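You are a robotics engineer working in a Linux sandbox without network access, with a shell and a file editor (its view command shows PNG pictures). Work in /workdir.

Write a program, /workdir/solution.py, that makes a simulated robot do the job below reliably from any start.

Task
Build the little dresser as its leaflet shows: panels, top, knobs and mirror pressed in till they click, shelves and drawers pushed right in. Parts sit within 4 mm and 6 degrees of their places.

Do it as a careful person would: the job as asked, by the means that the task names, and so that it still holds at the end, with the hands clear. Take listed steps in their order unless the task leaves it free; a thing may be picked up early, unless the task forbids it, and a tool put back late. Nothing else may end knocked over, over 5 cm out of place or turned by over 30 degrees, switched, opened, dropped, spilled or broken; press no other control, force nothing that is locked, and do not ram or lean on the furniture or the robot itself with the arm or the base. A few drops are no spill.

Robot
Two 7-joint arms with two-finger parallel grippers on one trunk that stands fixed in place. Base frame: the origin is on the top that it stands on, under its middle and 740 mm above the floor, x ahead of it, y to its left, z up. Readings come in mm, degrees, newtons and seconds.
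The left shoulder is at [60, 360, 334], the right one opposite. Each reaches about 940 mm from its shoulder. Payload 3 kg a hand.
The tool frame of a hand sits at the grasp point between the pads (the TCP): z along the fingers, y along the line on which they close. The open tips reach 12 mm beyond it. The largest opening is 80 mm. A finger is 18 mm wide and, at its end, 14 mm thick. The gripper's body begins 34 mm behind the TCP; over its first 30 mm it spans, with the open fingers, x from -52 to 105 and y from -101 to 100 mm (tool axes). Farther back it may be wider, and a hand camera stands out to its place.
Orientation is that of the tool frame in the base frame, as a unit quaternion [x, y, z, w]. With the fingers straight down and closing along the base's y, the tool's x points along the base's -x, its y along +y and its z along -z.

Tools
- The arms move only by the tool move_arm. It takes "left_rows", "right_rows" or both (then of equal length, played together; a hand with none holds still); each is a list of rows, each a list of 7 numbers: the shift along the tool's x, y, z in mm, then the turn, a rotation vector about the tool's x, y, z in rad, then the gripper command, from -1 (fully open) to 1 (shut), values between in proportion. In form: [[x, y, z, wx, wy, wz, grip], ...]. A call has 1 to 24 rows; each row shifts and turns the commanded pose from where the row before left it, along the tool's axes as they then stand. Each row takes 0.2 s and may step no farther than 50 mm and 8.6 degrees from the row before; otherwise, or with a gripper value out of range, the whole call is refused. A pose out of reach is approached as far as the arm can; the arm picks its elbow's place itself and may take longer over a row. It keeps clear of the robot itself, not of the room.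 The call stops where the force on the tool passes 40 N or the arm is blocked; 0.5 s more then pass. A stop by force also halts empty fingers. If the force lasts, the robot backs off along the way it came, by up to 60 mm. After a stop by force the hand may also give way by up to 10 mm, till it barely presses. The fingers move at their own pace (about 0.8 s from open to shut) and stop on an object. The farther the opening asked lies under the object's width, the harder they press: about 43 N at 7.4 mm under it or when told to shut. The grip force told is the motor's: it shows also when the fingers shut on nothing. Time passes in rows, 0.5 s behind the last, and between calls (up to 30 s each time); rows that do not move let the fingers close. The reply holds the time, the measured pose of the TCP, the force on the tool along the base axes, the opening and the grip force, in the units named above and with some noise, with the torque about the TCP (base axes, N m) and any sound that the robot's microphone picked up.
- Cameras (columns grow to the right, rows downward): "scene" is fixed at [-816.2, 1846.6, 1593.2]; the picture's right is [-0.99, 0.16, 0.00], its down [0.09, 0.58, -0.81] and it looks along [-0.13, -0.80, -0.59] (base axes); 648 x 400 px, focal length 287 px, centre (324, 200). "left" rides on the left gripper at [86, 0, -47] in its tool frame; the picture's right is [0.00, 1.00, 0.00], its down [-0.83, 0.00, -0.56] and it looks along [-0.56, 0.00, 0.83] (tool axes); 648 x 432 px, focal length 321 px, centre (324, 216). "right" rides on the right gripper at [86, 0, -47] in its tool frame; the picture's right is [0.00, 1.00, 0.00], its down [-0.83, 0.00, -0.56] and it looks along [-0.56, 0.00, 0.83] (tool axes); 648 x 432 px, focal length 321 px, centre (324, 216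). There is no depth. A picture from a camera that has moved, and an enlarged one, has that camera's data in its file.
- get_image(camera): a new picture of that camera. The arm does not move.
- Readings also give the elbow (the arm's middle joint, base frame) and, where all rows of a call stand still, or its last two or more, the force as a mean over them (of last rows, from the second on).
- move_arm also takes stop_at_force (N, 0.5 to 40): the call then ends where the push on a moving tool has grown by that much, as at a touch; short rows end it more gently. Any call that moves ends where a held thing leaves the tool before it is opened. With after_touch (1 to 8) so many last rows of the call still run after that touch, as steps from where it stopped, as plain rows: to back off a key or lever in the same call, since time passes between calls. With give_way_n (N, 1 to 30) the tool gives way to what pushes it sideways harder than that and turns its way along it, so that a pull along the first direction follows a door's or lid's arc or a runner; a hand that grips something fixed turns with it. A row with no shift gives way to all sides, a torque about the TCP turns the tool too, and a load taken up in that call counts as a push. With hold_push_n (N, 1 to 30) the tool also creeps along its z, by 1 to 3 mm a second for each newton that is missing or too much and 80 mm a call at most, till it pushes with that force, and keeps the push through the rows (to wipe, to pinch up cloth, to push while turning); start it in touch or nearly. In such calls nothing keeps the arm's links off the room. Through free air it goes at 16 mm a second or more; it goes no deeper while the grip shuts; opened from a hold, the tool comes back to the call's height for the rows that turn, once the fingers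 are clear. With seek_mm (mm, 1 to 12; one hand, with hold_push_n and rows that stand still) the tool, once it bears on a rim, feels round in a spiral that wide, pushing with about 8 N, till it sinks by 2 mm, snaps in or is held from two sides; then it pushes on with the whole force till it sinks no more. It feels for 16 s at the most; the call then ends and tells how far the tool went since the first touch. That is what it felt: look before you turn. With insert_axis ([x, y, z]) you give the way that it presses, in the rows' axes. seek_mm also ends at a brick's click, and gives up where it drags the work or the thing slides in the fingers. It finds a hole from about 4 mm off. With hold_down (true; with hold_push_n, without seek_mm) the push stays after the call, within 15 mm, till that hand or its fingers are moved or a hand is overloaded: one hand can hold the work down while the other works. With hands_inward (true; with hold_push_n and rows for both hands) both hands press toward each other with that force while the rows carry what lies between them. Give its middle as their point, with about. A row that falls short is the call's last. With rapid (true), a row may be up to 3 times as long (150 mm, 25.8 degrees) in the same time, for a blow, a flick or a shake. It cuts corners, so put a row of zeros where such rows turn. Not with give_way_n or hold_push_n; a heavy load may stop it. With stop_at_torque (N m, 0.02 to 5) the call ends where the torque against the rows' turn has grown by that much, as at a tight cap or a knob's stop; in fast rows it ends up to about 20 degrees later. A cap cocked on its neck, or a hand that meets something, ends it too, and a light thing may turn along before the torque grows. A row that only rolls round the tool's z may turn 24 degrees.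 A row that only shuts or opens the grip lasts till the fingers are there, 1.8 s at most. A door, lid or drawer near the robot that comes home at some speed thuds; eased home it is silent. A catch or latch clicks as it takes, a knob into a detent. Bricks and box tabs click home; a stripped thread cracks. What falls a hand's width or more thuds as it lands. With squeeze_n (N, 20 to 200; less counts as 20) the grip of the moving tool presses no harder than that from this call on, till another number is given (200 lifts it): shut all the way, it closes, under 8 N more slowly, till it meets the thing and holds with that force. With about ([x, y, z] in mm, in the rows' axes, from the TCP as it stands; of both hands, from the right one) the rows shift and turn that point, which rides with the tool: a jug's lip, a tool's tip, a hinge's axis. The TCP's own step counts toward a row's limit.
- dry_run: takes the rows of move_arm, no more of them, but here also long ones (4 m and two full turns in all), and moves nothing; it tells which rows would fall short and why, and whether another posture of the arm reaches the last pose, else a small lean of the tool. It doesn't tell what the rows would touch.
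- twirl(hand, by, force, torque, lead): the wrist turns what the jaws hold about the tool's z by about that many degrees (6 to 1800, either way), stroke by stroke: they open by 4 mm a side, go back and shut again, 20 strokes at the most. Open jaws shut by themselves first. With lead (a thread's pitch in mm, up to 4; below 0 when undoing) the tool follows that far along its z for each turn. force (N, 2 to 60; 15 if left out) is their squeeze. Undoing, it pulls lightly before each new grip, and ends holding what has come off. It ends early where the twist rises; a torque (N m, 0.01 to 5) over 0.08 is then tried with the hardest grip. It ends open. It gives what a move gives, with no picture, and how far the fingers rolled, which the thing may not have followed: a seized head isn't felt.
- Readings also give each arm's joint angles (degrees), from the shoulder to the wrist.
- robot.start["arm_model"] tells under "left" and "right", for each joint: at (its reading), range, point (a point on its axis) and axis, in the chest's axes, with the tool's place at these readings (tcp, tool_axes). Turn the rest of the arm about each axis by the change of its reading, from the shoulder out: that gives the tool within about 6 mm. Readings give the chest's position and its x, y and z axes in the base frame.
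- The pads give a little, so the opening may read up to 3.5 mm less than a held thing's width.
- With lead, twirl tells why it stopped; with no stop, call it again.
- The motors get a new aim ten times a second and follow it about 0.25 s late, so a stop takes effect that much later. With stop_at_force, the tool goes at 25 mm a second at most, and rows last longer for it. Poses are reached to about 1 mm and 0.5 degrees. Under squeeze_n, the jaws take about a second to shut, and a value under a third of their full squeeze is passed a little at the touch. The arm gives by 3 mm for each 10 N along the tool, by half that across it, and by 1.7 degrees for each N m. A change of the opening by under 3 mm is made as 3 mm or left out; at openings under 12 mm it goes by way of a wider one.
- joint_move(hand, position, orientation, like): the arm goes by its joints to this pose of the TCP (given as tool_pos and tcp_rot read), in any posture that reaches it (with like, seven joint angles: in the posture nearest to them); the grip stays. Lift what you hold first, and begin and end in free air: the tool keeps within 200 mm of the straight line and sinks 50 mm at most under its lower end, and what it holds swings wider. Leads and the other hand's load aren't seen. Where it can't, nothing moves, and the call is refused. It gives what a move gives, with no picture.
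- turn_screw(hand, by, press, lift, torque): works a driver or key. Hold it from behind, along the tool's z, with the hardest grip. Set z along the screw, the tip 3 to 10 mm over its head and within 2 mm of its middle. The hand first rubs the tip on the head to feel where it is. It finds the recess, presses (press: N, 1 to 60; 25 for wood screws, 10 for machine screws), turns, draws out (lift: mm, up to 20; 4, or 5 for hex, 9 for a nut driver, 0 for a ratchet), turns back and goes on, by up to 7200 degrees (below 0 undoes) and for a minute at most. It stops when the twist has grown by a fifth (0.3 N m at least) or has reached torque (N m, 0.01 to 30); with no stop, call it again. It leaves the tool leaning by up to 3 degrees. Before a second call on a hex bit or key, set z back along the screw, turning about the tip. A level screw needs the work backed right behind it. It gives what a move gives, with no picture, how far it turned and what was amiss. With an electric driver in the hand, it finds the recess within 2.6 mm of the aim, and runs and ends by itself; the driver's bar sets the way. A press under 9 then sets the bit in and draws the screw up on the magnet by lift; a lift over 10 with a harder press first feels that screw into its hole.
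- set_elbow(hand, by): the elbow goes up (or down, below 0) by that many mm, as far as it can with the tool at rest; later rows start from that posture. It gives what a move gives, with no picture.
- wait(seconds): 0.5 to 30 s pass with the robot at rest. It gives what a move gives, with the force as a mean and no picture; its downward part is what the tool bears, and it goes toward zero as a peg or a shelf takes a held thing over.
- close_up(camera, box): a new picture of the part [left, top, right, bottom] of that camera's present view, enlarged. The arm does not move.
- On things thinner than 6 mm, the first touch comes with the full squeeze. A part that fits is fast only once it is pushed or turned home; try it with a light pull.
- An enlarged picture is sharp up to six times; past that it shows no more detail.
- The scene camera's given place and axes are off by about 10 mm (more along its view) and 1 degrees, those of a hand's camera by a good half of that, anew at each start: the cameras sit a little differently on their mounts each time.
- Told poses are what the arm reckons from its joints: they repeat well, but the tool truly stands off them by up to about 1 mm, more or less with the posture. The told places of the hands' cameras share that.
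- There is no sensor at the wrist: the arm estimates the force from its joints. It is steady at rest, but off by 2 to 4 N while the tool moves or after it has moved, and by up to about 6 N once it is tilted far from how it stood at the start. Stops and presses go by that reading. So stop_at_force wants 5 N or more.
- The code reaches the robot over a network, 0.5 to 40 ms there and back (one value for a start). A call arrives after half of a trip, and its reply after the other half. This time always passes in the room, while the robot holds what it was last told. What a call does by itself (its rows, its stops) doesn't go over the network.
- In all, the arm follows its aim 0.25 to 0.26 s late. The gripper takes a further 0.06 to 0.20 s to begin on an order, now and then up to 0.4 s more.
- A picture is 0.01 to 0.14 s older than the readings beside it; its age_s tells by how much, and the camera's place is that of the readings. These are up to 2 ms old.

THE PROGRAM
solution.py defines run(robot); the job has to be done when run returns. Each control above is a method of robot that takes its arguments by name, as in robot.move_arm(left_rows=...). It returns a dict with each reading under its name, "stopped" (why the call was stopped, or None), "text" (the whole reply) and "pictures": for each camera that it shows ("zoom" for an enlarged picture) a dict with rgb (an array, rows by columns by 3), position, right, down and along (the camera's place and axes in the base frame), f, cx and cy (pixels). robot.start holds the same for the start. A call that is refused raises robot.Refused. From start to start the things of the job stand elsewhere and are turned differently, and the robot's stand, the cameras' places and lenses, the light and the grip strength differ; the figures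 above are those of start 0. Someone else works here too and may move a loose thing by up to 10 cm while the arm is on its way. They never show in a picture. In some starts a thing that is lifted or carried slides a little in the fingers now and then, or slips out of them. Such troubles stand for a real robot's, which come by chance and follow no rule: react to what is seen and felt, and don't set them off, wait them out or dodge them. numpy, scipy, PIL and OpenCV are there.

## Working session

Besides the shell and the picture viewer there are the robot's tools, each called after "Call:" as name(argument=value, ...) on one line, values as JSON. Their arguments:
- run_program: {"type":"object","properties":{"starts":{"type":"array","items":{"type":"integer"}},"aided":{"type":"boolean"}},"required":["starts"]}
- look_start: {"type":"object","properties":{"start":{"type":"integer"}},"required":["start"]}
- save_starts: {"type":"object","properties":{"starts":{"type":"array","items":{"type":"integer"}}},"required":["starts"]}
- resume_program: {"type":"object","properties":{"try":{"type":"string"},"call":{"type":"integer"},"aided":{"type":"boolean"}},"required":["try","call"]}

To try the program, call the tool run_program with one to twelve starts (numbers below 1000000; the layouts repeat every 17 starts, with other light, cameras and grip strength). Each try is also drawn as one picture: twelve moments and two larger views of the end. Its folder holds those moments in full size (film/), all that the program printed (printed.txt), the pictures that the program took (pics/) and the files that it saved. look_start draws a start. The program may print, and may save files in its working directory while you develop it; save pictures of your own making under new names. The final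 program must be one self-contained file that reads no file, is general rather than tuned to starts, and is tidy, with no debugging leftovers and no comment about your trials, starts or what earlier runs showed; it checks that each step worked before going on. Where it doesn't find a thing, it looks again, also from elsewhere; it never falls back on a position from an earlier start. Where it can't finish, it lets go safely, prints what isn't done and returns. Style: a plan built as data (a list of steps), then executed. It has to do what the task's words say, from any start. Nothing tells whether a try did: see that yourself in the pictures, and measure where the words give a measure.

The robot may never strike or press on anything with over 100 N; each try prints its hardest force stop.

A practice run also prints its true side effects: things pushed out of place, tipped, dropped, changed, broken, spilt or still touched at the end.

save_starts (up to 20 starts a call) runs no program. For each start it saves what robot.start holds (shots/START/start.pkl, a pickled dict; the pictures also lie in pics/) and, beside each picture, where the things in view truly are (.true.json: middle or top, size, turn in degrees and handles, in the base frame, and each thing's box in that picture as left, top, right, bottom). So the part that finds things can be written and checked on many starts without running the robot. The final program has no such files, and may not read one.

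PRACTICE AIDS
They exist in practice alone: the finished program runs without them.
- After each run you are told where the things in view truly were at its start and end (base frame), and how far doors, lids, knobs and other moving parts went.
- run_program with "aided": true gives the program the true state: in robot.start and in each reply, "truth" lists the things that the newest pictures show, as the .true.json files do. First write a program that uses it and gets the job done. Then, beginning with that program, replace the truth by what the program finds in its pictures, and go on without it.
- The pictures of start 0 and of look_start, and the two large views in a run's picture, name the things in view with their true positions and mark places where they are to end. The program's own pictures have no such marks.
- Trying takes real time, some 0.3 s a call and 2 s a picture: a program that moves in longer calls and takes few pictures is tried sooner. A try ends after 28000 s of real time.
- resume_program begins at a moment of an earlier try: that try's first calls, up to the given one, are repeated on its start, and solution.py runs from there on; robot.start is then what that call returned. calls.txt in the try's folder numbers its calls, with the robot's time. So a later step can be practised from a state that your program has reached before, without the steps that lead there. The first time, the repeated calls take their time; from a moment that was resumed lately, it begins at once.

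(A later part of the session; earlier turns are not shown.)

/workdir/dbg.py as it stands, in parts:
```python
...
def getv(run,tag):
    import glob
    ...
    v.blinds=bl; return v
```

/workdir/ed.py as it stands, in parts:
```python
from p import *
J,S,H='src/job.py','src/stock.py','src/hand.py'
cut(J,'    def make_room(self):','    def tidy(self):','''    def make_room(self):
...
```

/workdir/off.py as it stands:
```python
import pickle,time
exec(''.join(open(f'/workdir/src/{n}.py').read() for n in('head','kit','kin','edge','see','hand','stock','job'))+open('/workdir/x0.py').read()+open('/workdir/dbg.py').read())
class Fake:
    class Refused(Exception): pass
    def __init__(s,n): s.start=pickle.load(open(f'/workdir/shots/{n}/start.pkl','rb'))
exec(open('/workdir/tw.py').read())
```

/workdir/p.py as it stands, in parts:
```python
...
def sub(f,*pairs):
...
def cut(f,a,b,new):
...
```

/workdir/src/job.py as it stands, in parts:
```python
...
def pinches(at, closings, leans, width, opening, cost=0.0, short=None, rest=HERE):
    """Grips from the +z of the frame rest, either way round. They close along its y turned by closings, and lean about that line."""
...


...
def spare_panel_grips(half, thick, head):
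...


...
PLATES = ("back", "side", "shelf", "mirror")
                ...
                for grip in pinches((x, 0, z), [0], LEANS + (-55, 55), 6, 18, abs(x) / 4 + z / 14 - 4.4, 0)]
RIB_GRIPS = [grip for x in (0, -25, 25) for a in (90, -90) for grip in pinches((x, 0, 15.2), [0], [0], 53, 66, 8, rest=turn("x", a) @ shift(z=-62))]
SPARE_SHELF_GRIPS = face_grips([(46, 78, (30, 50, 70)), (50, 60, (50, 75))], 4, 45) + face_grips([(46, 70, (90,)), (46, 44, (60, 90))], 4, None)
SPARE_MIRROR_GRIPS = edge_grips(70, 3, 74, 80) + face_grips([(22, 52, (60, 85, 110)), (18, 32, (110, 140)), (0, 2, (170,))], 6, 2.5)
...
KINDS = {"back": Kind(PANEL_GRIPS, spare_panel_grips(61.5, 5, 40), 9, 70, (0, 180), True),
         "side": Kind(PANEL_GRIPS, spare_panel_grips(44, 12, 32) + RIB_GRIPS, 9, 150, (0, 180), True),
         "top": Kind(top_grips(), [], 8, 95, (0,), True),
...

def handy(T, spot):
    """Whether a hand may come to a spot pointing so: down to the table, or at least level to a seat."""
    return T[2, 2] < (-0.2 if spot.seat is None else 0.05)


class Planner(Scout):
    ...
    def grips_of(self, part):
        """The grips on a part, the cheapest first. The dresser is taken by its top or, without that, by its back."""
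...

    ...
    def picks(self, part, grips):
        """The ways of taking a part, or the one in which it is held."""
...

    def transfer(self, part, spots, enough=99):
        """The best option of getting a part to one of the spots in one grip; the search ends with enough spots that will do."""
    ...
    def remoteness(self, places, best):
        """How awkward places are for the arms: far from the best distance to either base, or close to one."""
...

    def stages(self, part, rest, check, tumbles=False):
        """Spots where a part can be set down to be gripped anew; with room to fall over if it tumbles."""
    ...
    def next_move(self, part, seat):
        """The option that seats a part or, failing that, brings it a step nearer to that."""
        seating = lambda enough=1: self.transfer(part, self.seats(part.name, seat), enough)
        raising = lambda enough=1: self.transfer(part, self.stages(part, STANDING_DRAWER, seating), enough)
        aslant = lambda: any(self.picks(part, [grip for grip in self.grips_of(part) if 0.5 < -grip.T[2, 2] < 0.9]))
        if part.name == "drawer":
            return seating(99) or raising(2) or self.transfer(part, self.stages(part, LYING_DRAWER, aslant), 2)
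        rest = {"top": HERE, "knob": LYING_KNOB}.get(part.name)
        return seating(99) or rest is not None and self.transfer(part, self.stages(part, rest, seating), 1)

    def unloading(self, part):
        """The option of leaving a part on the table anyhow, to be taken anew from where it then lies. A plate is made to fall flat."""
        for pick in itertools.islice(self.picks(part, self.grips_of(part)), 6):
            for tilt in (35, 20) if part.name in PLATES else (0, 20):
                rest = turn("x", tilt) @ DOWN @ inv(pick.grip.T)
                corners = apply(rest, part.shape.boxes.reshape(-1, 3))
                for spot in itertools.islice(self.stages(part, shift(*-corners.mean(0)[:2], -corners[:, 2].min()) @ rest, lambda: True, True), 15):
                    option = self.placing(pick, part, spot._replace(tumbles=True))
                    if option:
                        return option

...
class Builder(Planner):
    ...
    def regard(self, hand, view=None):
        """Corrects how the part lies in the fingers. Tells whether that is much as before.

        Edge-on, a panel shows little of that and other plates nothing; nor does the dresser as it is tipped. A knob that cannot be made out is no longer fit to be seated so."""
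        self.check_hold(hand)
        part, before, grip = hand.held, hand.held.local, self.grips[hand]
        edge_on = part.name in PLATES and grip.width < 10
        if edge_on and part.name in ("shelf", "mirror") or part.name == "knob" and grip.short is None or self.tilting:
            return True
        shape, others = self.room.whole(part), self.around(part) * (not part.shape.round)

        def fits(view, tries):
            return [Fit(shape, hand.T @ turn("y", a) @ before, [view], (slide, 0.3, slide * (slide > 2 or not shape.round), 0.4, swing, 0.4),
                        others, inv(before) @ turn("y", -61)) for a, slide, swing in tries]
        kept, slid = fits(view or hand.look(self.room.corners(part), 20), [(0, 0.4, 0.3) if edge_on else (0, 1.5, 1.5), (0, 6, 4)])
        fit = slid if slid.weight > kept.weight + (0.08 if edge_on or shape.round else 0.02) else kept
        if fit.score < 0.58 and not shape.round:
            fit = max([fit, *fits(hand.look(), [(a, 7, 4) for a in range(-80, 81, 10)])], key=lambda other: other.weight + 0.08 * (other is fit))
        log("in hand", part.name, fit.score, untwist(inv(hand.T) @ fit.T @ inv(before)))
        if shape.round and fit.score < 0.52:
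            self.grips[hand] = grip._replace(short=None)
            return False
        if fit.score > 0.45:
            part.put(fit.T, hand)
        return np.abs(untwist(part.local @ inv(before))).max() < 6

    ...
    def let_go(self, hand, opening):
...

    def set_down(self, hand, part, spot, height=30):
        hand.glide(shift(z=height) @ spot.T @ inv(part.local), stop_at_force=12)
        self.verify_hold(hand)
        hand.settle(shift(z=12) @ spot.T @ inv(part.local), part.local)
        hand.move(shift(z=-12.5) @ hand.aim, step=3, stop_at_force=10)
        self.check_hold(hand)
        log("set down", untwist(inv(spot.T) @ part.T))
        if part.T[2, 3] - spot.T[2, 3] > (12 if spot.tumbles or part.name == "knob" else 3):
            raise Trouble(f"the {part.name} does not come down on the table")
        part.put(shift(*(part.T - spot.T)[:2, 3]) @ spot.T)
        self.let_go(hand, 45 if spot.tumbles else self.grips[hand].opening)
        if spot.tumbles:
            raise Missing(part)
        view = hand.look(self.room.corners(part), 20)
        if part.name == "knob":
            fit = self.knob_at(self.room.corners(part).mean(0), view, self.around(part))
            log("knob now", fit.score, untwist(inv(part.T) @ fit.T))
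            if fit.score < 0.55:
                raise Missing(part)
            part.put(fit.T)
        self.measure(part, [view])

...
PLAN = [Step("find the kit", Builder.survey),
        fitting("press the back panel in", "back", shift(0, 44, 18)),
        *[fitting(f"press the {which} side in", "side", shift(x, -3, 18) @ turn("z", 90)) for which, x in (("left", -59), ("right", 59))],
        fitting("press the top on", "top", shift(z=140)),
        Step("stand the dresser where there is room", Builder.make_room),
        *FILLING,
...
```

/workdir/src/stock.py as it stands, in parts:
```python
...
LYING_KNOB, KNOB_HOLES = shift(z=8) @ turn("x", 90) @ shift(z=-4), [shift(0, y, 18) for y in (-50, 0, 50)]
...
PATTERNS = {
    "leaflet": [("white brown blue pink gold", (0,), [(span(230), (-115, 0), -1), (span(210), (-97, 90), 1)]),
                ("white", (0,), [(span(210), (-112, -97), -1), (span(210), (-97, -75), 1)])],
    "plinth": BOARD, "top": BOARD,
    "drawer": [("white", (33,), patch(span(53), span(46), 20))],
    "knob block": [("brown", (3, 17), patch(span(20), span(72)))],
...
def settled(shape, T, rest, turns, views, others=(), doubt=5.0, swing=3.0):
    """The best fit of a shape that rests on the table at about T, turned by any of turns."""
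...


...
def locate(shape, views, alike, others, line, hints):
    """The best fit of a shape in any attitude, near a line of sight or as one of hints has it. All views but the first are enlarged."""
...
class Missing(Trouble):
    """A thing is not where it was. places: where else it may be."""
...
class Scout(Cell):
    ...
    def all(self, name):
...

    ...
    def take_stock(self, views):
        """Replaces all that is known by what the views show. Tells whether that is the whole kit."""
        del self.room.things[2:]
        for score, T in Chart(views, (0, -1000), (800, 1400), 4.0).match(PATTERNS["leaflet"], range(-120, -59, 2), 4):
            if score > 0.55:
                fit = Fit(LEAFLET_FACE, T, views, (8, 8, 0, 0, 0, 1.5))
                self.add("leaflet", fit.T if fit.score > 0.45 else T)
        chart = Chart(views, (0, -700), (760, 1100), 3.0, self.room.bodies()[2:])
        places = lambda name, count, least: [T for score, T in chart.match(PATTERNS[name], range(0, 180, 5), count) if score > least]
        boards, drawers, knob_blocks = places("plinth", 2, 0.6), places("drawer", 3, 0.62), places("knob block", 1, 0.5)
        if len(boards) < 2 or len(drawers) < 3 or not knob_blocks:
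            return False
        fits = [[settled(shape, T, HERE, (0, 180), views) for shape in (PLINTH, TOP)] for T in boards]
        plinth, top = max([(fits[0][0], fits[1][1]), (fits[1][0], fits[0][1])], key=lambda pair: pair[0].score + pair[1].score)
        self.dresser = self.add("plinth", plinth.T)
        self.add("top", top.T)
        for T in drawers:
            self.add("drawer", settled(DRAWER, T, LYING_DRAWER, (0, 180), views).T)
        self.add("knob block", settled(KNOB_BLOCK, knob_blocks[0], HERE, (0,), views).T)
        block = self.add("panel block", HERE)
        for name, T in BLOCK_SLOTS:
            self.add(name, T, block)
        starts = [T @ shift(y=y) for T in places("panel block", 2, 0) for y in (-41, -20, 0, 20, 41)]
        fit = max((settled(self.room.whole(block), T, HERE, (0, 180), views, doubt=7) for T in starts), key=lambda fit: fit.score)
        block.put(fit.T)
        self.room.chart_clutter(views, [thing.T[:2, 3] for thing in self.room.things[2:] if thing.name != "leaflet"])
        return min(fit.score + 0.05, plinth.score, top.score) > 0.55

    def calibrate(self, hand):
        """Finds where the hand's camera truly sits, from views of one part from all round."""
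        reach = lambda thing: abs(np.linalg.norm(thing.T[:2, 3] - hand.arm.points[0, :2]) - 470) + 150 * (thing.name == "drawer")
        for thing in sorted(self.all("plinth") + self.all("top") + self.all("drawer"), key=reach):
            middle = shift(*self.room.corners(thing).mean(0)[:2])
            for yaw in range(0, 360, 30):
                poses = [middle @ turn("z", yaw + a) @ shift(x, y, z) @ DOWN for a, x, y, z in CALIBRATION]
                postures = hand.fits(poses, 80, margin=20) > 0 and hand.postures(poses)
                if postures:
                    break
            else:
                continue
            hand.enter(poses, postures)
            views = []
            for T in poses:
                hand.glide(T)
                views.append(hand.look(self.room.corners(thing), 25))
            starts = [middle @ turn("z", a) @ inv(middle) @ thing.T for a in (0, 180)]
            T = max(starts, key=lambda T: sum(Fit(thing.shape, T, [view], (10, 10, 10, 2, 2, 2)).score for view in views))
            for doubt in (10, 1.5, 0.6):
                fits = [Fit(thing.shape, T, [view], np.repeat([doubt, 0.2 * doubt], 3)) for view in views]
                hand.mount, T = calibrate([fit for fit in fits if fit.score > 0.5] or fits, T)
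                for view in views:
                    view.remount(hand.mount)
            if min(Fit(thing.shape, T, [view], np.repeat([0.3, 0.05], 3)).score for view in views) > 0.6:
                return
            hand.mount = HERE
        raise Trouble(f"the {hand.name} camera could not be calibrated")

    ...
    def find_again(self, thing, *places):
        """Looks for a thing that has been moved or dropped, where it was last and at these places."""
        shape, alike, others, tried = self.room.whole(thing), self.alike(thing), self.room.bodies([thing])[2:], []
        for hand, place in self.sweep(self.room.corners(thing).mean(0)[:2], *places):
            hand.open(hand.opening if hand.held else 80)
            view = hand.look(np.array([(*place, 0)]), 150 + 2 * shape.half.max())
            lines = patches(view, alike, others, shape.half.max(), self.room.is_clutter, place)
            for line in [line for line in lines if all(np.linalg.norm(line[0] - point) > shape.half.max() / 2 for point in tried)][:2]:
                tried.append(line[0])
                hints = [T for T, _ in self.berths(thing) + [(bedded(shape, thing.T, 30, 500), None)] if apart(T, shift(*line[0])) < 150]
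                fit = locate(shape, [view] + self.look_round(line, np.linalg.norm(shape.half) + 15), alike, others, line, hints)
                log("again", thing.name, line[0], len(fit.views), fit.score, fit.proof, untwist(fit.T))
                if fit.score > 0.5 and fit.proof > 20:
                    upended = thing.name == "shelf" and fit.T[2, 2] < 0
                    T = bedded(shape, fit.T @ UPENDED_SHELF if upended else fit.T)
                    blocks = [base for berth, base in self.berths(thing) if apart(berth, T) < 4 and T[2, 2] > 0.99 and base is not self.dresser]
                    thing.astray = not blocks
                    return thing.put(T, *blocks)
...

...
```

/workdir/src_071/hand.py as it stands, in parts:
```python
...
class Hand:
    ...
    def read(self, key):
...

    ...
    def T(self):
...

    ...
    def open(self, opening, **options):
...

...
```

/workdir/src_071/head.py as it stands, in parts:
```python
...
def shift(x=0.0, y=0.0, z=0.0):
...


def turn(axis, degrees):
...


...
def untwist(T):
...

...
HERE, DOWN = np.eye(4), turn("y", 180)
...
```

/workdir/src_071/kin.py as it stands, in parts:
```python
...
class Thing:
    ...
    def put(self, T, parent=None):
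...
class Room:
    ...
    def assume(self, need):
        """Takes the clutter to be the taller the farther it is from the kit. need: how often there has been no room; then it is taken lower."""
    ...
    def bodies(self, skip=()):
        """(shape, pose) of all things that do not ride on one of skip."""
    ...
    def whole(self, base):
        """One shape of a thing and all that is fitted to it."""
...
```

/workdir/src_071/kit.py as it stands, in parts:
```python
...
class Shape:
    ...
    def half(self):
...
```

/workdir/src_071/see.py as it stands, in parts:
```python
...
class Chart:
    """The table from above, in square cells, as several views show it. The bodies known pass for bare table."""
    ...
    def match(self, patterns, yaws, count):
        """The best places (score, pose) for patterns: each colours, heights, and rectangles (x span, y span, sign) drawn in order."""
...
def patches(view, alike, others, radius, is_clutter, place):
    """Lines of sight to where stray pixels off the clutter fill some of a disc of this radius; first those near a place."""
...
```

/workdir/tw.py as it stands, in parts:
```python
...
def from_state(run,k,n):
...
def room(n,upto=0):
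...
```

View /workdir/pics/m1.png

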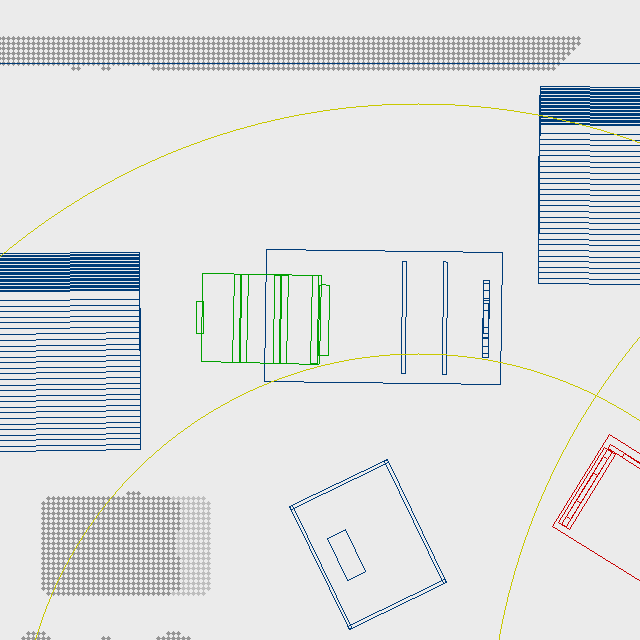

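```bash
cd /workdir && grep -h "^again" runs/*/log.txt | awk '{print $2,($3=="block"?$3:"")}' | sort | uniq -c; grep -l "again panel block\|again knob block" runs/*/log.txt; sed -n '/^class Chart/,/^def /p' src/see.py | head -60; sed -n '/^def patches/,$p' src/see.py
```

```text
     29 back 
     39 drawer 
     24 knob 
     15 knob block
    217 mirror 
      8 panel block
     81 plinth 
     41 shelf 
     36 side 
     13 top 
runs/030_start8/log.txt
runs/037_start0/log.txt
runs/037_start8/log.txt
runs/038_start18/log.txt
runs/038_start19/log.txt
runs/038_start20/log.txt
runs/038_start21/log.txt
runs/038_start22/log.txt
runs/038_start23/log.txt
runs/038_start24/log.txt
runs/038_start26/log.txt
runs/038_start27/log.txt
runs/038_start28/log.txt
runs/038_start29/log.txt
runs/038_start30/log.txt
runs/074_start57/log.txt
class Chart:
    """The table from above, in square cells, as several views show it. The bodies known pass for bare table."""

    def __init__(self, views, low, high, cell, known=()):
        self.views, self.cell = views, cell
        self.x, self.y = np.meshgrid(*[np.arange(a, b, cell) for a, b in zip(low, high)], indexing="ij")
        self.steep = np.array([(1 + ((self.x - x) ** 2 + (self.y - y) ** 2) / z ** 2) ** -6 for x, y, z in (v.T[:3, 3] for v in views)])
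        self.colours = [colours(view) for view in views]
        for view, shares in zip(views, self.colours):
            explained, blind = silhouettes(view, known, 4), silhouettes(view, view.blinds, 3)
            for name, share in shares.items():
                share[explained], share[blind] = 0.7 * (name == "wood"), np.nan

    def layer(self, names, z):
        """For each view, how much the cells at height z show of these colours; not a number where it does not see them."""
        layers = []
        for view, shares in zip(self.views, self.colours):
            pixels = view.project(np.dstack([self.x, self.y, np.full(self.x.shape, z)])).astype(np.float32)
            share = sum(shares[name] for name in names.split()).clip(0, 1)
            layers.append(cv2.remap(share, pixels, None, cv2.INTER_LINEAR, borderValue=float("nan")))
        return np.array(layers)

    def vote(self, layers):
        """The mean of the views, the steep ones counting most; a half where none sees."""
        weights = np.where(np.isnan(layers), 0, self.steep)
        return ((weights * np.nan_to_num(layers)).sum(0) + 0.001) / (weights.sum(0) + 0.002)

    def footprints(self, names, heights):
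        """From 1 where the column over a cell has these colours to -1 where it has not."""
        return 2 * np.min([self.vote(self.layer(names, z)) for z in heights], 0).astype(np.float32) - 1

    def match(self, patterns, yaws, count):
        """The best places (score, pose) for patterns: each colours, heights, and rectangles (x span, y span, sign) drawn in order."""
        patterns = [(self.footprints(names, heights), boxes) for names, heights, boxes in patterns]
        reach = int(max(np.hypot(np.abs(x).max(), np.abs(y).max()) for _, boxes in patterns for x, y, _ in boxes) / self.cell) + 1
        u, v = self.cell * np.mgrid[-reach:reach + 1, -reach:reach + 1]
        best, turned = np.full(self.x.shape, -1.0), np.zeros(self.x.shape)
        for yaw in yaws:
            c, s = np.cos(np.radians(yaw)), np.sin(np.radians(yaw))
            score = 0
            for chart, boxes in patterns:
                kernel = np.zeros(u.shape, np.float32)
                for (x0, x1), (y0, y1), weight in boxes:
                    kernel[(c * u + s * v >= x0) & (c * u + s * v < x1) & (c * v - s * u >= y0) & (c * v - s * u < y1)] = weight
                for part in (kernel > 0, kernel < 0):
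                    kernel[part] /= np.abs(kernel[part]).sum()
                score = score + cv2.filter2D(chart, -1, kernel / np.abs(kernel).sum(), borderType=cv2.BORDER_CONSTANT) / len(patterns)
            turned[score > best] = yaw
            best = np.maximum(best, score)
        peaks = np.argwhere(best == ndimage.maximum_filter(best, reach + 1))
        peaks = sorted(map(tuple, peaks), key=lambda k: -best[k])[:count]
        return [(best[k], shift(self.x[k], self.y[k]) @ turn("z", turned[k])) for k in peaks]


def patch(x, y, rim=12.0):
def patches(view, alike, others, radius, is_clutter, place):
    """Lines of sight to where stray pixels off the clutter fill some of a disc of this radius; first those near a place."""
    stray, size = strays(view, alike)[1].astype(np.float32), radius * view.f / view.T[2, 3]
    pixels = np.argwhere(stray)
    stray[tuple(pixels[is_clutter(view.meets(pixels[:, ::-1], 10))].T)] = 0
    share = cv2.GaussianBlur(stray, (0, 0), 0.5 * size)
    peaks = np.argwhere((share == ndimage.maximum_filter(share, int(2 * size))) & (share > 0.04))
    peaks = sorted(peaks, key=lambda k: np.linalg.norm(view.meets(k[::-1], 0)[:2] - place) / 700 - min(share[tuple(k)], 0.25))
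    return [sight(view, k[::-1], others) for k in peaks]


def guesses(shape, views, alike, others, ends, chains=10):
    """Poses, between two points or so, in which a shape lies on pixels of its colours and covers the stray ones."""
    rng, middle, half = np.random.default_rng(0), shape.middle, shape.half
    points = rng.permutation(shape.skin(half.max() / 4) - middle)[:60]
    clues = []
    for view in views:
        share, stray = strays(view, alike)
        share = cv2.GaussianBlur(np.maximum(share, 0.4 * silhouettes(view, others + view.blinds, 0)).astype(np.float32), (0, 0), 2)
        pixels = rng.permutation(np.argwhere(stray)[:, ::-1])[:60]
        clues.append((view, np.pad(share, 1, constant_values=0.3), np.c_[(pixels - view.centre) / view.f, np.ones(len(pixels))] @ view.T[:3, :3].T))

    def merit(Ts):
        world = carried(Ts, points)
        total = np.minimum(world[..., 2].min(1) + 1, 0) / 20
        for view, share, rays in clues:
            u, v = np.moveaxis(np.clip(view.project(world) + 1.5, 0, view.size + 1).astype(int), -1, 0)
            eye, along = (view.T[:3, 3] - Ts[:, :3, 3])[:, None] @ Ts[:, :3, :3], rays @ Ts[:, :3, :3] + 1e-9
            t0, t1 = (-half - 1 - eye) / along, (half + 1 - eye) / along
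            total += (share[v, u].mean(1) + (np.minimum(t0, t1).max(2) < np.maximum(t0, t1).min(2)).sum(1) / max(len(rays), 1)) / len(clues)
        return total

    def scattered(Ts, size):
        steps = size * rng.normal(size=(len(Ts), 6)) * rng.uniform(size=(len(Ts), 6))
        Ts = Ts.copy()
        Ts[:, :3, 3] += steps[:, :3] * (half.max() / 2 + 8)
        Ts[:, :3, :3] = Ts[:, :3, :3] @ Rot.from_rotvec(0.8 * steps[:, 3:]).as_matrix()
        return Ts

    found = []
    for _ in range(chains):
        Ts = np.tile(HERE, (500, 1, 1))
        Ts[:, :3, :3], Ts[:, :3, 3] = Rot.from_quat(rng.normal(size=(500, 4))).as_matrix(), rng.permutation(np.linspace(*ends, 500))
        for size in np.geomspace(1, 0.05, 16):
            best = Ts[np.argsort(-merit(Ts))[:8]]
            Ts = np.vstack([best, scattered(np.repeat(best, 25, 0), size)])
        found.append(best[0])
    kept = []
    for T in np.array(found)[np.argsort(-merit(np.array(found)))]:
        if not any(apart(T, other) < 6 and np.abs(np.diag(inv(other) @ T)).min() > 0.99 for other in kept):
            kept.append(T)
    return [T @ flip @ shift(*-middle) for T in kept[:5] for flip in (HERE, turn("x", 180), DOWN, turn("z", 180))]
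```

```bash
cd /workdir && grep -h "again knob block\|again panel block" runs/03*/log.txt | cut -c1-150 | head -8; grep -h "again \(plinth\|top\|drawer\)" runs/04*/log.txt runs/070*/log.txt | cut -c1-150 | head -20; grep -n "  pic\|again" runs/074_start57/log.txt | head -14; cat t17.py;  sed -n '/^def sight/,/^def /p;/^def strays/,/^def /p' src/see.py
```

```text
again knob block 0.82 [431.1 -229.2 0.0 0.0 0.0 -89.9]
again knob block 0.75 [425.5 -218.8 0.0 0.0 0.0 -72.4]
again knob block 0.80 [430.8 -229.3 0.0 0.0 0.0 90.1]
again knob block 0.81 [426.2 -241.8 0.0 0.0 0.0 -88.3]
again knob block 0.78 [421.2 -205.3 0.0 0.0 0.0 96.7]
again knob block 0.79 [429.5 -229.6 0.0 -0.0 -0.0 -90.0]
again knob block 0.73 [433.0 176.9 0.0 0.0 0.0 90.3]
again knob block 0.80 [429.1 -130.7 0.0 0.0 0.0 89.7]
again drawer 4 0.41 -15.62 [470.5 -167.1 44.6 -58.0 79.3 -69.1]
again drawer 3 0.37 -21.84 [427.8 -405.8 44.9 -106.9 -34.7 32.5]
again drawer 3 0.22 -52.19 [86.9 -294.2 44.2 -143.2 -43.4 18.3]
again drawer 2 0.34 -30.23 [376.6 -588.1 102.1 -112.0 -15.3 -73.3]
again drawer 4 0.21 -74.47 [159.3 -316.2 125.4 -34.1 137.2 -76.9]
again drawer 4 0.19 -64.08 [344.7 63.0 265.8 -86.9 16.1 -28.2]
again drawer 4 0.46 5.24 [351.1 54.4 47.2 -72.2 -43.6 50.9]
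again drawer 4 0.23 -46.07 [505.6 174.4 246.6 -56.3 72.3 -54.7]
again drawer 2 0.32 -11.44 [-70.7 -313.8 194.6 -149.3 -17.5 -24.1]
again drawer 3 0.28 -47.60 [308.8 -642.0 55.1 -69.4 -64.7 49.7]
again drawer 3 0.42 -12.93 [487.8 -397.7 69.4 -77.1 26.6 -42.5]
again drawer 2 0.19 -17.95 [52.1 -344.9 267.8 -13.1 -83.3 127.8]
again drawer 4 0.66 111.74 [296.4 107.2 -1.3 141.8 110.8 -0.4]
again drawer 3 0.35 -28.93 [422.7 -463.3 71.0 -45.3 -77.3 68.3]
again drawer 4 0.63 79.49 [216.9 -153.4 57.8 -80.6 -49.4 87.8]
again drawer 4 0.55 23.97 [286.6 -244.3 32.4 -65.9 80.8 -70.4]
again drawer [328.2 -144.5 0.0] 4 0.75 146.62 [310.6 -130.3 89.0 0.4 -0.2 -105.2]
again drawer [366.6 -18.4 0.0] 4 0.71 116.64 [378.9 -2.8 89.1 0.2 0.1 178.0]
again plinth [195.5 689.1 0.0] 4 0.68 394.85 [221.9 680.0 0.2 -0.6 -0.0 -120.9]
again drawer [431.9 467.3 0.0] 4 0.60 125.83 [425.7 506.0 12.7 -21.4 121.9 128.2]
5:  pic 1
6:  pic 2
7:  pic 3
8:  pic 4
9:again side [634.8 480.8 0.0] 4 0.59 112.37 [597.8 437.2 39.8 -103.2 30.8 -22.7]
10:  pic 5
13:  pic 6
14:  pic 7
15:  pic 8
16:  pic 9
17:again panel block [556.3 357.3 0.0] 4 0.26 -51.19 [565.7 334.5 291.4 -9.9 149.4 50.4]
18:  pic 10
19:  pic 11
20:  pic 12
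exec(open('off.py').read())
import sys
for a in sys.argv[1:]:
    run,k,name,n0,n1=a.split(':'); b=from_state(run,int(k),int(run.split('start')[1])%17)
    th=b.all(name)[0]; views=[getv(run,f'v{n:03d}') for n in range(int(n0),int(n1)+1)]
    shape,alike,others=b.room.whole(th),b.alike(th),b.room.bodies([th])[2:]
    line=patches(views[0],alike,others,shape.half.max(),b.room.is_clutter,th.T[:2,3])[0]
    t=time.time(); f=locate(shape,views,alike,others,line,[]); print(a,line[0],f.score,f.proof,untwist(f.T),time.time()-t)
def strays(view, alike):
    """How much each pixel has the colours in alike, and the pixels that the bodies listed there for their colour do not explain."""
    shares = colours(view)
    stray = sum(shares[name] * ~silhouettes(view, bodies + view.blinds, 4) for name, bodies in alike.items()) > 0.5
    return sum(shares[name] for name in alike).clip(0, 1), cv2.morphologyEx(stray.astype(np.uint8), cv2.MORPH_OPEN, np.ones((3, 3)))


def sight(view, pixel, bodies):
def sight(view, pixel, bodies):
    """The ends of the last stretch of a pixel's line of sight, before it meets the table or one of the bodies."""
    heights = np.arange(0, 200, 10)
    floor = heights[hidden(view.T[:3, 3], np.array([view.meets(pixel, z + 25) for z in heights]), bodies).argmin()]
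    return np.array([view.meets(pixel, floor + z) for z in (0, 130)])


def patches(view, alike, others, radius, is_clutter, place):
```

```bash
cd /workdir && for d in runs/03[89]_* runs/04[0134]_* runs/07[01]_*; do grep -B2 "^TROUBLE.*\(not where\|shifted\)" $d/log.txt 2>/dev/null | grep -v "^  pic" | grep -B1 "^TROUBLE" | grep "^measure\|^adjust" | sed "s#^#${d#runs/} #" | cut -c1-110 | head -3; done | head -50
```

```text
038_start18 measure drawer 0.09 [-19.6 -14.6 -0.0 -0.0 -0.0 0.1]
038_start21 measure plinth 0.49 [0.0 0.1 0.2 -0.1 -0.0 -0.0]
038_start21 measure plinth 0.48 [0.2 0.0 0.1 -0.0 -0.0 -0.2]
038_start21 measure plinth 0.49 [-0.1 0.1 0.2 -0.1 0.0 -0.2]
038_start22 measure drawer 0.41 [-20.9 -4.2 0.1 -0.0 0.0 -0.3]
038_start24 measure drawer 0.18 [-3.4 10.3 0.0 0.0 -0.0 4.1]
038_start27 measure drawer 0.14 [12.1 18.8 0.0 -0.0 0.0 -0.7]
038_start28 measure drawer 0.03 [-9.9 6.7 -0.0 -0.0 -0.0 0.1]
038_start29 measure knob 0.07 [3.8 7.1 0.0 -0.0 0.0 17.9]
041_start33 measure plinth 0.39 [0.5 -1.4 0.3 0.0 0.0 -0.3]
041_start34 measure plinth 0.47 [0.1 0.5 -0.3 0.0 -0.0 -0.3]
041_start34 measure drawer 0.21 [-2.5 10.7 0.0 0.0 0.0 9.3]
041_start37 measure drawer 0.07 [24.7 -0.7 0.0 -0.0 -0.0 9.2]
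043_start39 measure plinth 0.00 [0.0 0.0 0.0 0.0 0.0 0.0]
043_start43 measure top 0.15 [9.3 10.2 -0.0 -0.0 -0.0 -2.9]
043_start44 measure drawer 0.21 [-1.5 9.8 0.0 -0.0 -0.0 0.6]
043_start45 measure knob 0.10 [-1.8 6.1 -0.0 -0.0 0.0 -3.3]
070_start51 adjust knob 0.37 [0.1 -0.5 -0.1 0.1 0.0 -0.0]
070_start53 measure plinth 0.51 [20.6 0.1 0.2 -0.0 -0.0 -0.7]
070_start54 measure drawer 0.04 [23.6 15.2 -0.0 0.0 -0.0 -0.3]
070_start55 measure plinth 0.00 [0.0 0.0 0.0 0.0 0.0 0.0]
070_start55 measure plinth 0.00 [0.0 0.0 0.0 0.0 0.0 0.0]
070_start57 measure knob block 0.66 [8.3 5.6 -0.1 -0.0 0.0 0.0]
070_start57 adjust knob 0.29 [-1.2 0.3 -0.1 -0.0 -0.0 0.0]
070_start57 adjust knob 0.20 [-0.9 -0.3 0.1 0.0 -0.0 -0.0]
071_start53 measure drawer 0.13 [18.1 12.4 -0.1 0.0 -0.0 6.5]
071_start53 measure plinth 0.90 [-10.5 -2.0 0.4 -0.0 0.0 -0.2]
071_start55 measure plinth 0.00 [0.0 0.0 0.0 0.0 0.0 0.0]
071_start55 measure plinth 0.00 [0.0 0.0 0.0 0.0 0.0 0.0]
071_start55 measure plinth 0.22 [1.5 2.8 0.0 0.0 -0.0 -0.7]
071_start56 adjust drawer 0.80 [-0.1 0.0 -0.1 -0.0 0.1 0.1]
071_start59 adjust drawer 0.70 [-0.0 0.2 0.0 0.0 0.0 0.0]
```

```bash
cd /workdir && python3 - <<'E'
from p import *
sub('src/stock.py','''        starts = [T @ shift(y=y) for T in places("panel block", 2, 0) for y in (-41, -20, 0, 20, 41)]
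        fit = max((settled(self.room.whole(block), T, HERE, (0, 180), views, doubt=7) for T in starts), key=lambda fit: fit.score)
        block.put(fit.T)
''','''        fit = self.block_on(chart, block)
        block.put(fit.T)
''','''    def calibrate(self, hand):''','''    def block_on(self, chart, block):
        """The best fit on a chart of a block with what stands in it."""
        starts = [T @ shift(y=y) for _, T in chart.match(PATTERNS[block.name], range(0, 180, 5), 2) for y in (-41, -20, 0, 20, 41)]
        return max((settled(self.room.whole(block), T, HERE, (0, 180), chart.views, doubt=7) for T in starts), key=lambda fit: fit.score)

    def calibrate(self, hand):''',
'''                fit = locate(shape, [view] +''','''                if thing.name.endswith("block"):
                    hints.append(self.block_on(Chart([view], line[0, :2] - 250, line[0, :2] + 250, 3.0, others), thing).T)
                fit = locate(shape, [view] +''')
sub('src/job.py','''RIB_GRIPS = [grip for x in (0, -25, 25) for a in (90, -90) for grip in pinches((x, 0, 15.2), [0], [0], 53, 66, 8, rest=turn("x", a) @ shift(z=-62))]
''','''SPARE_SIDE_GRIPS = [grip for a in (90, -90) for at, closing, width in (((0, 0, 15.2), 0, 53), ((0, 0.82 * a, 7), 90, 70))
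                    for grip in pinches(at, [closing], [0], width, min(width + 13, 80), 8, rest=turn("x", a) @ shift(z=-62))]
''','spare_panel_grips(44, 12, 32) + RIB_GRIPS','spare_panel_grips(44, 12, 32) + SPARE_SIDE_GRIPS')
E
cat > t18.py <<'E'
exec(open('off.py').read())
run='074_start57'
b=from_state(run,4,6); th=b.all('panel block')[0]; views=[getv(run,f'v{n:03d}') for n in range(6,10)]
shape,alike,others=b.room.whole(th),b.alike(th),b.room.bodies([th])[2:]
line=patches(views[0],alike,others,shape.half.max(),b.room.is_clutter,th.T[:2,3])[0]
t=time.time(); f=b.block_on(Chart(views[:1],line[0,:2]-250,line[0,:2]+250,3.0,others),th); print(f.score,untwist(f.T),time.time()-t)
f=locate(shape,views,alike,others,line,[f.T]); print(line[0],f.score,f.proof,untwist(f.T),time.time()-t)
for g in SPARE_SIDE_GRIPS: print(untwist(g.T).round(1))
E
python3 t18.py; python3 t13.py 071_start57:3:side
```

```text
0.6920909454420338 [566.81 382.87   0.     0.     0.   -29.94] 0.6800782680511475
[556.27 357.32   0.  ] 0.5994910466855232 177.44587241571602 [566.78 384.47  -1.45   0.55  -1.28 -29.65] 11.355447769165039
[   0.    15.2   62.    -0.   127.3 -127.3]
[ 0.  15.2 62.  90.   0.   0. ]
[  0.    7.  -11.8  69.3 -69.3  69.3]
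[  0.    7.  -11.8  69.3  69.3 -69.3]
[  0.  -15.2  62.    0.  127.3 127.3]
[  0.  -15.2  62.  -90.   -0.   -0. ]
[  0.   -7.  -11.8 -69.3  69.3  69.3]
[  0.   -7.  -11.8 -69.3 -69.3 -69.3]
071_start57 side [495. 515. 179.] [-0.01  0.96 -0.28 38.83]
side [493.8  458.14  38.83] 2 fit; 16:2.3L 16:2.3L 11:-0.3 4:-0.8 2:-14.9 11:-18.3 4:-18.3
```

```bash
cd /workdir && python3 - <<'E'
from p import *
cut('src/job.py','SPARE_SIDE_GRIPS = ','SPARE_SHELF_GRIPS =','''SPARE_SIDE_GRIPS = [grip for a in (90, -90) for z, depth, closing, width, opening in ((62, 15.2, 0, 53, 66), (-11.8, 7, 90, 70, 80))
                    for grip in pinches((0, 0, depth), [closing], [0], width, opening, 8, rest=turn("x", a) @ shift(z=-z))]
''')
E
python3 t13.py 071_start57:3:side; sh mk.sh
```

```text
071_start57 side [495. 515. 179.] [-0.01  0.96 -0.28 38.83]
side [493.8  458.14  38.83] 2 fit; 16:2.3L 16:2.3L 11:-0.3 4:-0.8 2:-14.9 11:-18.3 4:-18.3
```

Call:
resume_program(try="071_start57", call=215)

```text
start 57: the program ran to its end; ended at 561 s after 215 calls; force stops 0; side effects: none; picture: runs/075_start57/film.png
truly, at the start (base frame, mm): dresser plinth middle [295.0, 139.0, 9.0], turned -120.0 degrees; slide-in shelf middle [495.0, 375.0, 49.0], turned -1.0 degrees; slide-in shelf middle [494.0, 334.0, 49.0], turned -1.0 degrees; little drawer middle [250.0, -19.0, 19.0], turned 177.0 degrees; little drawer middle [425.0, -14.0, 19.0], turned -180.0 degrees; little drawer middle [256.0, -163.0, 19.0], turned 174.0 degrees; back panel middle [497.0, 498.0, 80.0], turned -1.0 degrees; side panel middle [497.0, 457.0, 80.0], turned -91.0 degrees; side panel middle [496.0, 416.0, 80.0], turned -91.0 degrees; dresser top middle [265.0, 412.0, 14.0], turned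 26.0 degrees; drawer knob middle [462.0, -166.0, 20.0], turned -126.0 degrees; round mirror middle [494.0, 293.0, 57.0], turned -1.0 degrees; dresser leaflet middle [626.0, 31.0, 133.0], turned -90.0 degrees; panel block middle [495.0, 396.0, 10.0], turned -91.0 degrees; knob block middle [421.0, -137.0, 9.0], turned -126.0 degrees; dish divider middle [265.0, 595.0, 35.0], turned -180.0 degrees
truly, at the end (base frame, mm): dresser plinth middle [298.0, 139.0, 9.0], turned -121.0 degrees; slide-in shelf middle [551.0, 367.0, 49.0], turned -28.0 degrees; slide-in shelf middle [531.0, 332.0, 49.0], turned -28.0 degrees; little drawer middle [250.0, -19.0, 19.0], turned 177.0 degrees; little drawer middle [425.0, -14.0, 19.0], turned -180.0 degrees; little drawer middle [256.0, -163.0, 19.0], turned 174.0 degrees; back panel middle [335.0, 116.0, 79.0], turned -121.0 degrees; side panel middle [265.0, 90.0, 79.0], turned -121.0 degrees; side panel middle [326.0, 191.0, 79.0], turned -121.0 degrees; dresser top middle [298.0, 139.0, 154.0], turned -121.0 degrees; round mirror middle [512.0, 295.0, 57.0], turned -28.0 degrees; dresser leaflet middle [626.0, 31.0, 133.0], turned -90.0 degrees; knob block middle [421.0, -137.0, 9.0], turned -126.0 degrees; panel block middle [560.0, 386.0, 10.0], turned -118.0 degrees
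press the right side in: no grip gets the side to its place
press the right side in: no grip gets the side to its place
press the right side in: the panel block is not where it was
press the right side in: the left arm was stopped on its way
press the right side in: the side is not where it was
```

```bash
cd /workdir && cut -c1-220 runs/075_start57/log.txt | grep -v "pic " | head -32
```

```text
== 3 press the right side in
TROUBLE no grip gets the side to its place
TROUBLE no grip gets the side to its place
shove side False [436.9 516.2 33.4 1.4 180.0 -0.0] [140.0 -2.2 0.0]
again side [634.5 480.4 0.0] 4 0.60 114.06 [599.5 435.3 40.1 35.2 126.8 94.3]
measure panel block 0.16 [-3.3 10.0 -0.0 0.0 -0.0 -5.3]
TROUBLE the panel block is not where it was
again panel block [549.8 358.3 0.0] 4 0.65 235.56 [562.4 385.0 -1.1 0.3 -0.4 -27.8]
carry side left 16.66 [0.0 15.2 62.0 90.0 0.0 0.0] [464.5 540.0 7.2 42.9 -42.9 -82.4]
measure side 0.52 [0.4 1.6 -0.4 -0.0 -0.0 0.0]
grip side left 51.90 [-0.0 0.4 -0.2 0.3 0.1 0.3]
  STOP 395.20 stopped (left hand): the held thing left the tool; the commanded pose is now the measured one None
TROUBLE the left arm was stopped on its way
LOST side 0.00 ['heard: thud']
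TROUBLE the side is not where it was
again side [638.7 488.9 0.0] 4 0.66 180.86 [680.0 455.3 24.6 30.1 -99.8 -78.8]
carry side left 8.77 [0.0 6.8 132.7 69.3 69.3 -69.3] False
measure side 0.76 [0.4 0.9 -0.0 0.0 0.0 -0.2]
grip side left 31.30 [0.3 0.0 0.3 -0.1 0.2 0.1]
shows plinth 0
in hand side 0.82 [-0.2 -0.1 0.5 0.3 -0.2 -0.2]
in hand side 0.80 [0.0 0.0 0.0 0.1 0.1 0.1]
shows plinth 10
entered 3.84 [5.1 -2.8 -0.1]
in 2.54 []
measure plinth 0.69 [1.0 -0.8 -0.3 0.2 -0.1 0.2]
adjust side 0.76 [0.1 -0.4 -1.1 0.0 0.1 -0.0]
  STOP 511.40 stopped in row 8 (right hand): the force on the tool changed by as much as was asked; the commanded pose now lies on the row's lin 8 [62.8 7.1 2.7 138.2 -0.6 34.8 7.5] [265.2 90.4 161.5 87.8 -157.0 -0.0] [-
  press 9.37 3.70
  press 9.27 7.30
  press 9.17 9.30
  press 9.07 12.80
```

```bash
cd /workdir && cat > t18.py <<'E'
exec(open('off.py').read())
b=from_state('071_start57',3,6)
part=[p for p in b.room.things if p.astray and not p.fitted][0]
for need in (1,2):
    b.room.assume(need)
    t=time.time(); picks=list(itertools.islice(b.picks(part,b.grips_of(part)),6)); print(need,len(picks),[untwist(p.grip.T).round() for p in picks],time.time()-t)
    o=b.unloading(part); print(o and untwist(o.spot.T),time.time()-t)
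E
python3 t18.py; grep -n "^def dump\|^def restore" -A22 x0.py | head -70
```

```text
1 2 [array([  0.,   7., -12.,  69., -69.,  69.]), array([  0.,   7., -12.,  69.,  69., -69.])] 0.2803385257720947
None 1.3204245567321777
2 2 [array([  0.,   7., -12.,  69., -69.,  69.]), array([  0.,   7., -12.,  69.,  69., -69.])] 0.3959310054779053
None 1.5643420219421387
53:def dump(b,f):
54-    ts=b.room.things; ix=lambda p:None if p is None else p.name if isinstance(p,Hand) else ts.index(p)
55-    pickle.dump(dict(things=[(t.name,t.local,ix(t.parent),t.fitted) for t in ts],astray=[t.astray for t in ts],remote=b.room.remote,hands=[(h.mount,h.tint,h.camera,h.opening,h.aim) for h in b.hands],clock=b.reading['clock'],reading={k:v for k,v in b.reading.items() if k not in('pictures','truth')}),open(f,'wb'))
56:def restore(b,f):
57-    d=pickle.load(open(f,'rb')); b.room.remote=d['remote'] if 'remote' in d else 150.*(d['clutter'][...,0]<=0); b.room.assume(0)
58-    for n,T,p,fi in d['things'][2:]: b.add(n,T).fitted=fi
59-    for t,(n,T,p,fi) in zip(b.room.things,d['things']): t.parent=None if p is None else b.room.things[p] if isinstance(p,int) else b.hands[p=='right']
60-    b.dresser=b.all('plinth')[0]
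61-    for t,a in zip(b.room.things,d.get('astray',[])): t.astray=a
62-    for h,x in zip(b.hands,d['hands']): h.mount,h.tint,h.camera,h.opening,h.aim=x
63-    return d
```

```bash
cd /workdir && python3 - <<'E'
from p import *
sub('src/job.py','for tilt in (35, 20) if part.name in PLATES else (0, 20):','for tilt in (35, 20) if edge_on(part, pick.grip) else (0, 20):',
'self.let_go(hand, 45 if spot.tumbles else self.grips[hand].opening)','self.let_go(hand, max(45 * spot.tumbles, self.grips[hand].opening))',
'''        edge_on = part.name in PLATES and grip.width < 10
        if edge_on and part.name in ("shelf", "mirror") or''','''        narrow = edge_on(part, grip)
        if narrow and part.name in ("shelf", "mirror") or''',
'[(0, 0.4, 0.3) if edge_on else','[(0, 0.4, 0.3) if narrow else','(0.08 if edge_on or shape.round','(0.08 if narrow or shape.round',
'''def handy(T, spot):''','''def edge_on(part, grip):
    """Whether a grip is on the faces of a plate, so that the hand's camera sees only its edge."""
    return part.name in PLATES and grip.width < 10


def handy(T, spot):''')
E
python3 t18.py; sh mk.sh
```

```text
1 2 [array([  0.,   7., -12.,  69., -69.,  69.]), array([  0.,   7., -12.,  69.,  69., -69.])] 0.28576231002807617
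[167.05 112.84   6.5   52.38 -90.73 -90.73] 0.6214926242828369
2 2 [array([  0.,   7., -12.,  69., -69.,  69.]), array([  0.,   7., -12.,  69.,  69., -69.])] 0.38996148109436035
[167.05 112.84   6.5   52.38 -90.73 -90.73] 0.7802021503448486
```

Call:
resume_program(try="071_start57", call=215)

```text
start 57: the program ran to its end; ended at 1139 s after 658 calls; force stops 0; side effects: none; picture: runs/076_start57/film.png
truly, at the start (base frame, mm): dresser plinth middle [295.0, 139.0, 9.0], turned -120.0 degrees; slide-in shelf middle [495.0, 375.0, 49.0], turned -1.0 degrees; slide-in shelf middle [494.0, 334.0, 49.0], turned -1.0 degrees; little drawer middle [250.0, -19.0, 19.0], turned 177.0 degrees; little drawer middle [425.0, -14.0, 19.0], turned -180.0 degrees; little drawer middle [256.0, -163.0, 19.0], turned 174.0 degrees; back panel middle [497.0, 498.0, 80.0], turned -1.0 degrees; side panel middle [497.0, 457.0, 80.0], turned -91.0 degrees; side panel middle [496.0, 416.0, 80.0], turned -91.0 degrees; dresser top middle [265.0, 412.0, 14.0], turned 26.0 degrees; drawer knob middle [462.0, -166.0, 20.0], turned -126.0 degrees; round mirror middle [494.0, 293.0, 57.0], turned -1.0 degrees; dresser leaflet middle [626.0, 31.0, 133.0], turned -90.0 degrees; panel block middle [495.0, 396.0, 10.0], turned -91.0 degrees; knob block middle [421.0, -137.0, 9.0], turned -126.0 degrees; dish divider middle [265.0, 595.0, 35.0], turned -180.0 degrees
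truly, at the end (base frame, mm): dresser plinth middle [297.0, 139.0, 9.0], turned -122.0 degrees; slide-in shelf middle [495.0, 375.0, 49.0], turned -1.0 degrees; slide-in shelf middle [494.0, 334.0, 49.0], turned -1.0 degrees; little drawer middle [250.0, -19.0, 19.0], turned 177.0 degrees; little drawer middle [425.0, -14.0, 19.0], turned -180.0 degrees; little drawer middle [256.0, -163.0, 19.0], turned 174.0 degrees; back panel middle [335.0, 116.0, 79.0], turned -122.0 degrees; side panel middle [113.0, 129.0, 7.0], turned 146.0 degrees; side panel middle [326.0, 191.0, 79.0], turned -121.0 degrees; dresser top middle [265.0, 412.0, 14.0], turned 26.0 degrees; drawer knob middle [380.0, -108.0, 20.0], turned -126.0 degrees; drawer knob middle [421.0, -137.0, 20.0], turned -126.0 degrees; drawer knob middle [462.0, -166.0, 20.0], turned -126.0 degrees; round mirror middle [494.0, 293.0, 57.0], turned -1.0 degrees
press the right side in: no grip gets the side to its place
press the right side in: the side has slid in the fingers
press the right side in: the side is not where it was
press the right side in: the side is not where it was
press the right side in: the side is not where it was
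press the right side in: the side is not where it was
press the right side in: the side is not where it was
press the right side in: the side is not where it was
press the right side in: the side is not where it was
press the right side in: the side is not where it was
press the right side in: the side is not where it was
press the right side in: the side is not where it was
press the right side in: the side is not where it was
press the right side in: the side is not where it was
press the right side in: the side is not where it was
press the right side in: the side is not where it was
press the right side in: the side is not where it was
press the right side in: the right hand did not get where it should
FAILED 3
```

```bash
cd /workdir && cut -c1-200 runs/076_start57/log.txt | grep -v "pic \|STOP" | head -60
```

```text
== 3 press the right side in
TROUBLE no grip gets the side to its place
carry side left 19.11 [0.0 7.0 -11.8 69.3 -69.3 69.3] [167.0 112.8 6.5 52.4 -90.7 -90.7]
measure side 0.56 [-1.4 -0.3 -0.1 0.0 0.0 0.4]
grip side left 69.20 [0.0 0.1 0.5 -0.2 0.4 -0.3]
in hand side 0.79 [0.4 -0.2 1.9 0.3 -6.7 0.2]
TROUBLE the side has slid in the fingers
in hand side 0.80 [-0.0 -0.1 -0.0 0.2 -0.1 0.1]
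carry side left 6.22 [-0.2 8.3 -12.4 63.7 -64.0 71.9] [166.6 112.9 17.9 55.5 -97.6 -85.6]
in hand side 0.85 [0.0 0.0 -0.0 0.1 0.0 0.1]
set down [-0.5 -0.3 0.2 0.2 -0.0 -0.1]
TROUBLE the side is not where it was
again side [117.0 142.0 0.0] 3 0.67 127.75 [168.9 112.8 5.4 51.6 -90.4 -91.3]
carry side right 16.21 [0.0 7.0 -11.8 69.3 -69.3 69.3] [167.0 112.8 6.5 52.4 -90.7 -90.7]
measure side 0.79 [0.1 -0.2 -0.2 0.0 0.0 0.0]
grip side right 69.20 [-0.5 -0.6 0.5 0.2 0.2 0.1]
in hand side 0.78 [0.4 -0.2 0.8 -0.0 0.2 0.2]
set down [-0.2 -0.1 0.3 -0.0 -0.3 0.1]
TROUBLE the side is not where it was
again side [114.2 142.9 0.0] 3 0.66 123.87 [166.8 113.8 4.9 51.6 -90.3 -91.2]
carry side right 16.04 [0.0 7.0 -11.8 69.3 -69.3 69.3] [167.0 112.8 6.5 52.4 -90.7 -90.7]
measure side 0.77 [0.2 -0.4 -0.3 0.0 0.0 -0.0]
grip side right 69.20 [-0.0 -0.1 -0.2 0.0 0.1 0.2]
in hand side 0.79 [0.0 -0.2 0.7 0.1 0.3 -0.0]
set down [0.1 -0.6 0.1 -0.2 0.1 0.1]
TROUBLE the side is not where it was
again side [114.2 142.7 0.0] 3 0.67 125.38 [167.0 113.2 5.2 -80.3 -46.3 47.1]
carry side right 16.10 [0.0 -7.0 -11.8 -69.3 69.3 69.3] [167.0 112.8 6.5 -80.9 -46.7 46.7]
measure side 0.69 [0.5 0.1 -0.3 0.0 -0.0 -0.0]
grip side right 69.20 [-0.1 0.1 0.7 0.1 -0.0 -0.3]
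in hand side 0.94 [-1.1 -0.0 2.2 -0.0 -2.1 0.1]
LOST side 0.00 []
TROUBLE the side is not where it was
again side [116.9 139.7 0.0] 3 0.66 121.45 [168.6 109.5 5.6 51.7 -90.6 -91.5]
carry side right 16.24 [0.0 7.0 -11.8 69.3 -69.3 69.3] [167.0 112.8 6.5 52.4 -90.7 -90.7]
measure side 0.78 [-0.0 -0.4 -0.2 0.0 0.0 0.0]
grip side right 69.20 [0.1 0.2 0.0 -0.1 -0.1 -0.1]
in hand side 0.81 [0.1 -0.2 0.7 0.1 0.2 -0.1]
LOST side 0.00 []
TROUBLE the side is not where it was
again side [115.6 142.9 0.0] 3 0.65 118.41 [168.5 113.3 4.7 -80.2 -46.5 47.4]
carry side right 16.14 [0.0 -7.0 -11.8 -69.3 69.3 69.3] [167.0 112.8 6.5 -80.9 -46.7 46.7]
measure side 0.65 [0.4 0.3 -0.3 0.0 -0.0 0.0]
grip side right 69.20 [0.5 0.4 0.3 0.1 -0.1 0.5]
in hand side 0.94 [-1.1 0.1 2.5 0.0 -2.4 -0.3]
set down [0.0 0.7 -0.1 0.0 -0.1 0.1]
TROUBLE the side is not where it was
again side [116.1 141.6 0.0] 3 0.67 125.98 [168.3 112.7 5.4 -80.2 -46.6 47.4]
carry side right 16.20 [0.0 -7.0 -11.8 -69.3 69.3 69.3] [167.0 112.8 6.5 -80.9 -46.7 46.7]
measure side 0.65 [0.1 -0.0 -0.3 0.0 -0.0 0.0]
grip side right 69.20 [0.4 -0.3 0.5 -0.1 0.0 -0.3]
in hand side 0.94 [-0.8 -0.1 2.3 0.1 -2.0 0.1]
set down [0.2 -0.1 0.6 0.5 -0.2 -0.1]
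TROUBLE the side is not where it was
again side [115.6 142.7 0.0] 3 0.66 123.44 [167.3 113.6 5.4 51.6 -90.4 -91.4]
carry side right 16.12 [0.0 7.0 -11.8 69.3 -69.3 69.3] [167.0 112.8 6.5 52.4 -90.7 -90.7]
measure side 0.77 [0.1 -0.1 -0.3 0.0 0.0 0.1]
grip side right 69.20 [-0.3 0.7 -0.2 0.0 0.1 -0.0]
in hand side 0.78 [0.1 -0.2 0.5 0.2 0.2 -0.3]
set down [0.1 -0.4 -0.1 -0.2 0.0 0.1]
```

```bash
cd /workdir && python3 - <<'E'
from p import *
sub('src/job.py','''        rest = {"top": HERE, "knob": LYING_KNOB}.get(part.name)
        return seating(99) or rest is not None and self.transfer(part, self.stages(part, rest, seating), 1)
''','''        flat = shift(z=part.shape.half[1]) @ turn("x", np.copysign(90, part.T[2, 1])) @ shift(*-part.shape.middle)
        rest = {"top": HERE, "knob": LYING_KNOB}.get(part.name, flat if part.astray and part.name != "shelf" else None)
        return seating(99) or rest is not None and self.transfer(part, self.stages(part, rest, seating), 1)
''',
'''            return self.remoteness(places, 520) + np.linalg.norm(places - part.T[:2, 3], axis=1) / 300 \\
                + np.linalg.norm(places - self.dresser.T[:2, 3], axis=1) / 400
''','''            away = lambda T: np.linalg.norm(places - T[:2, 3], axis=1)
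            return self.remoteness(places, 520) + away(part.T) / 300 + away(self.dresser.T) / 400 + sum(3 * (away(T) < 80) for T in self.visited)
''',
'''        if spot.tumbles:
            raise Missing(part)''','''        if spot.tumbles:
            self.visited.append(spot.T)
            raise Missing(part)''')
E
cat > t18.py <<'E'
exec(open('off.py').read())
b=from_state('071_start57',3,6)
part=[p for p in b.room.things if p.astray and not p.fitted][0]
for need in (0,1):
    b.room.assume(need)
    t=time.time(); o=b.next_move(part,PLAN[3].seat); print(o and (untwist(o.grip.T).round(),untwist(o.spot.T).round()),time.time()-t)
E
python3 t18.py; sh mk.sh
```

```text
None 1.813636064529419
None 2.1394903659820557
```

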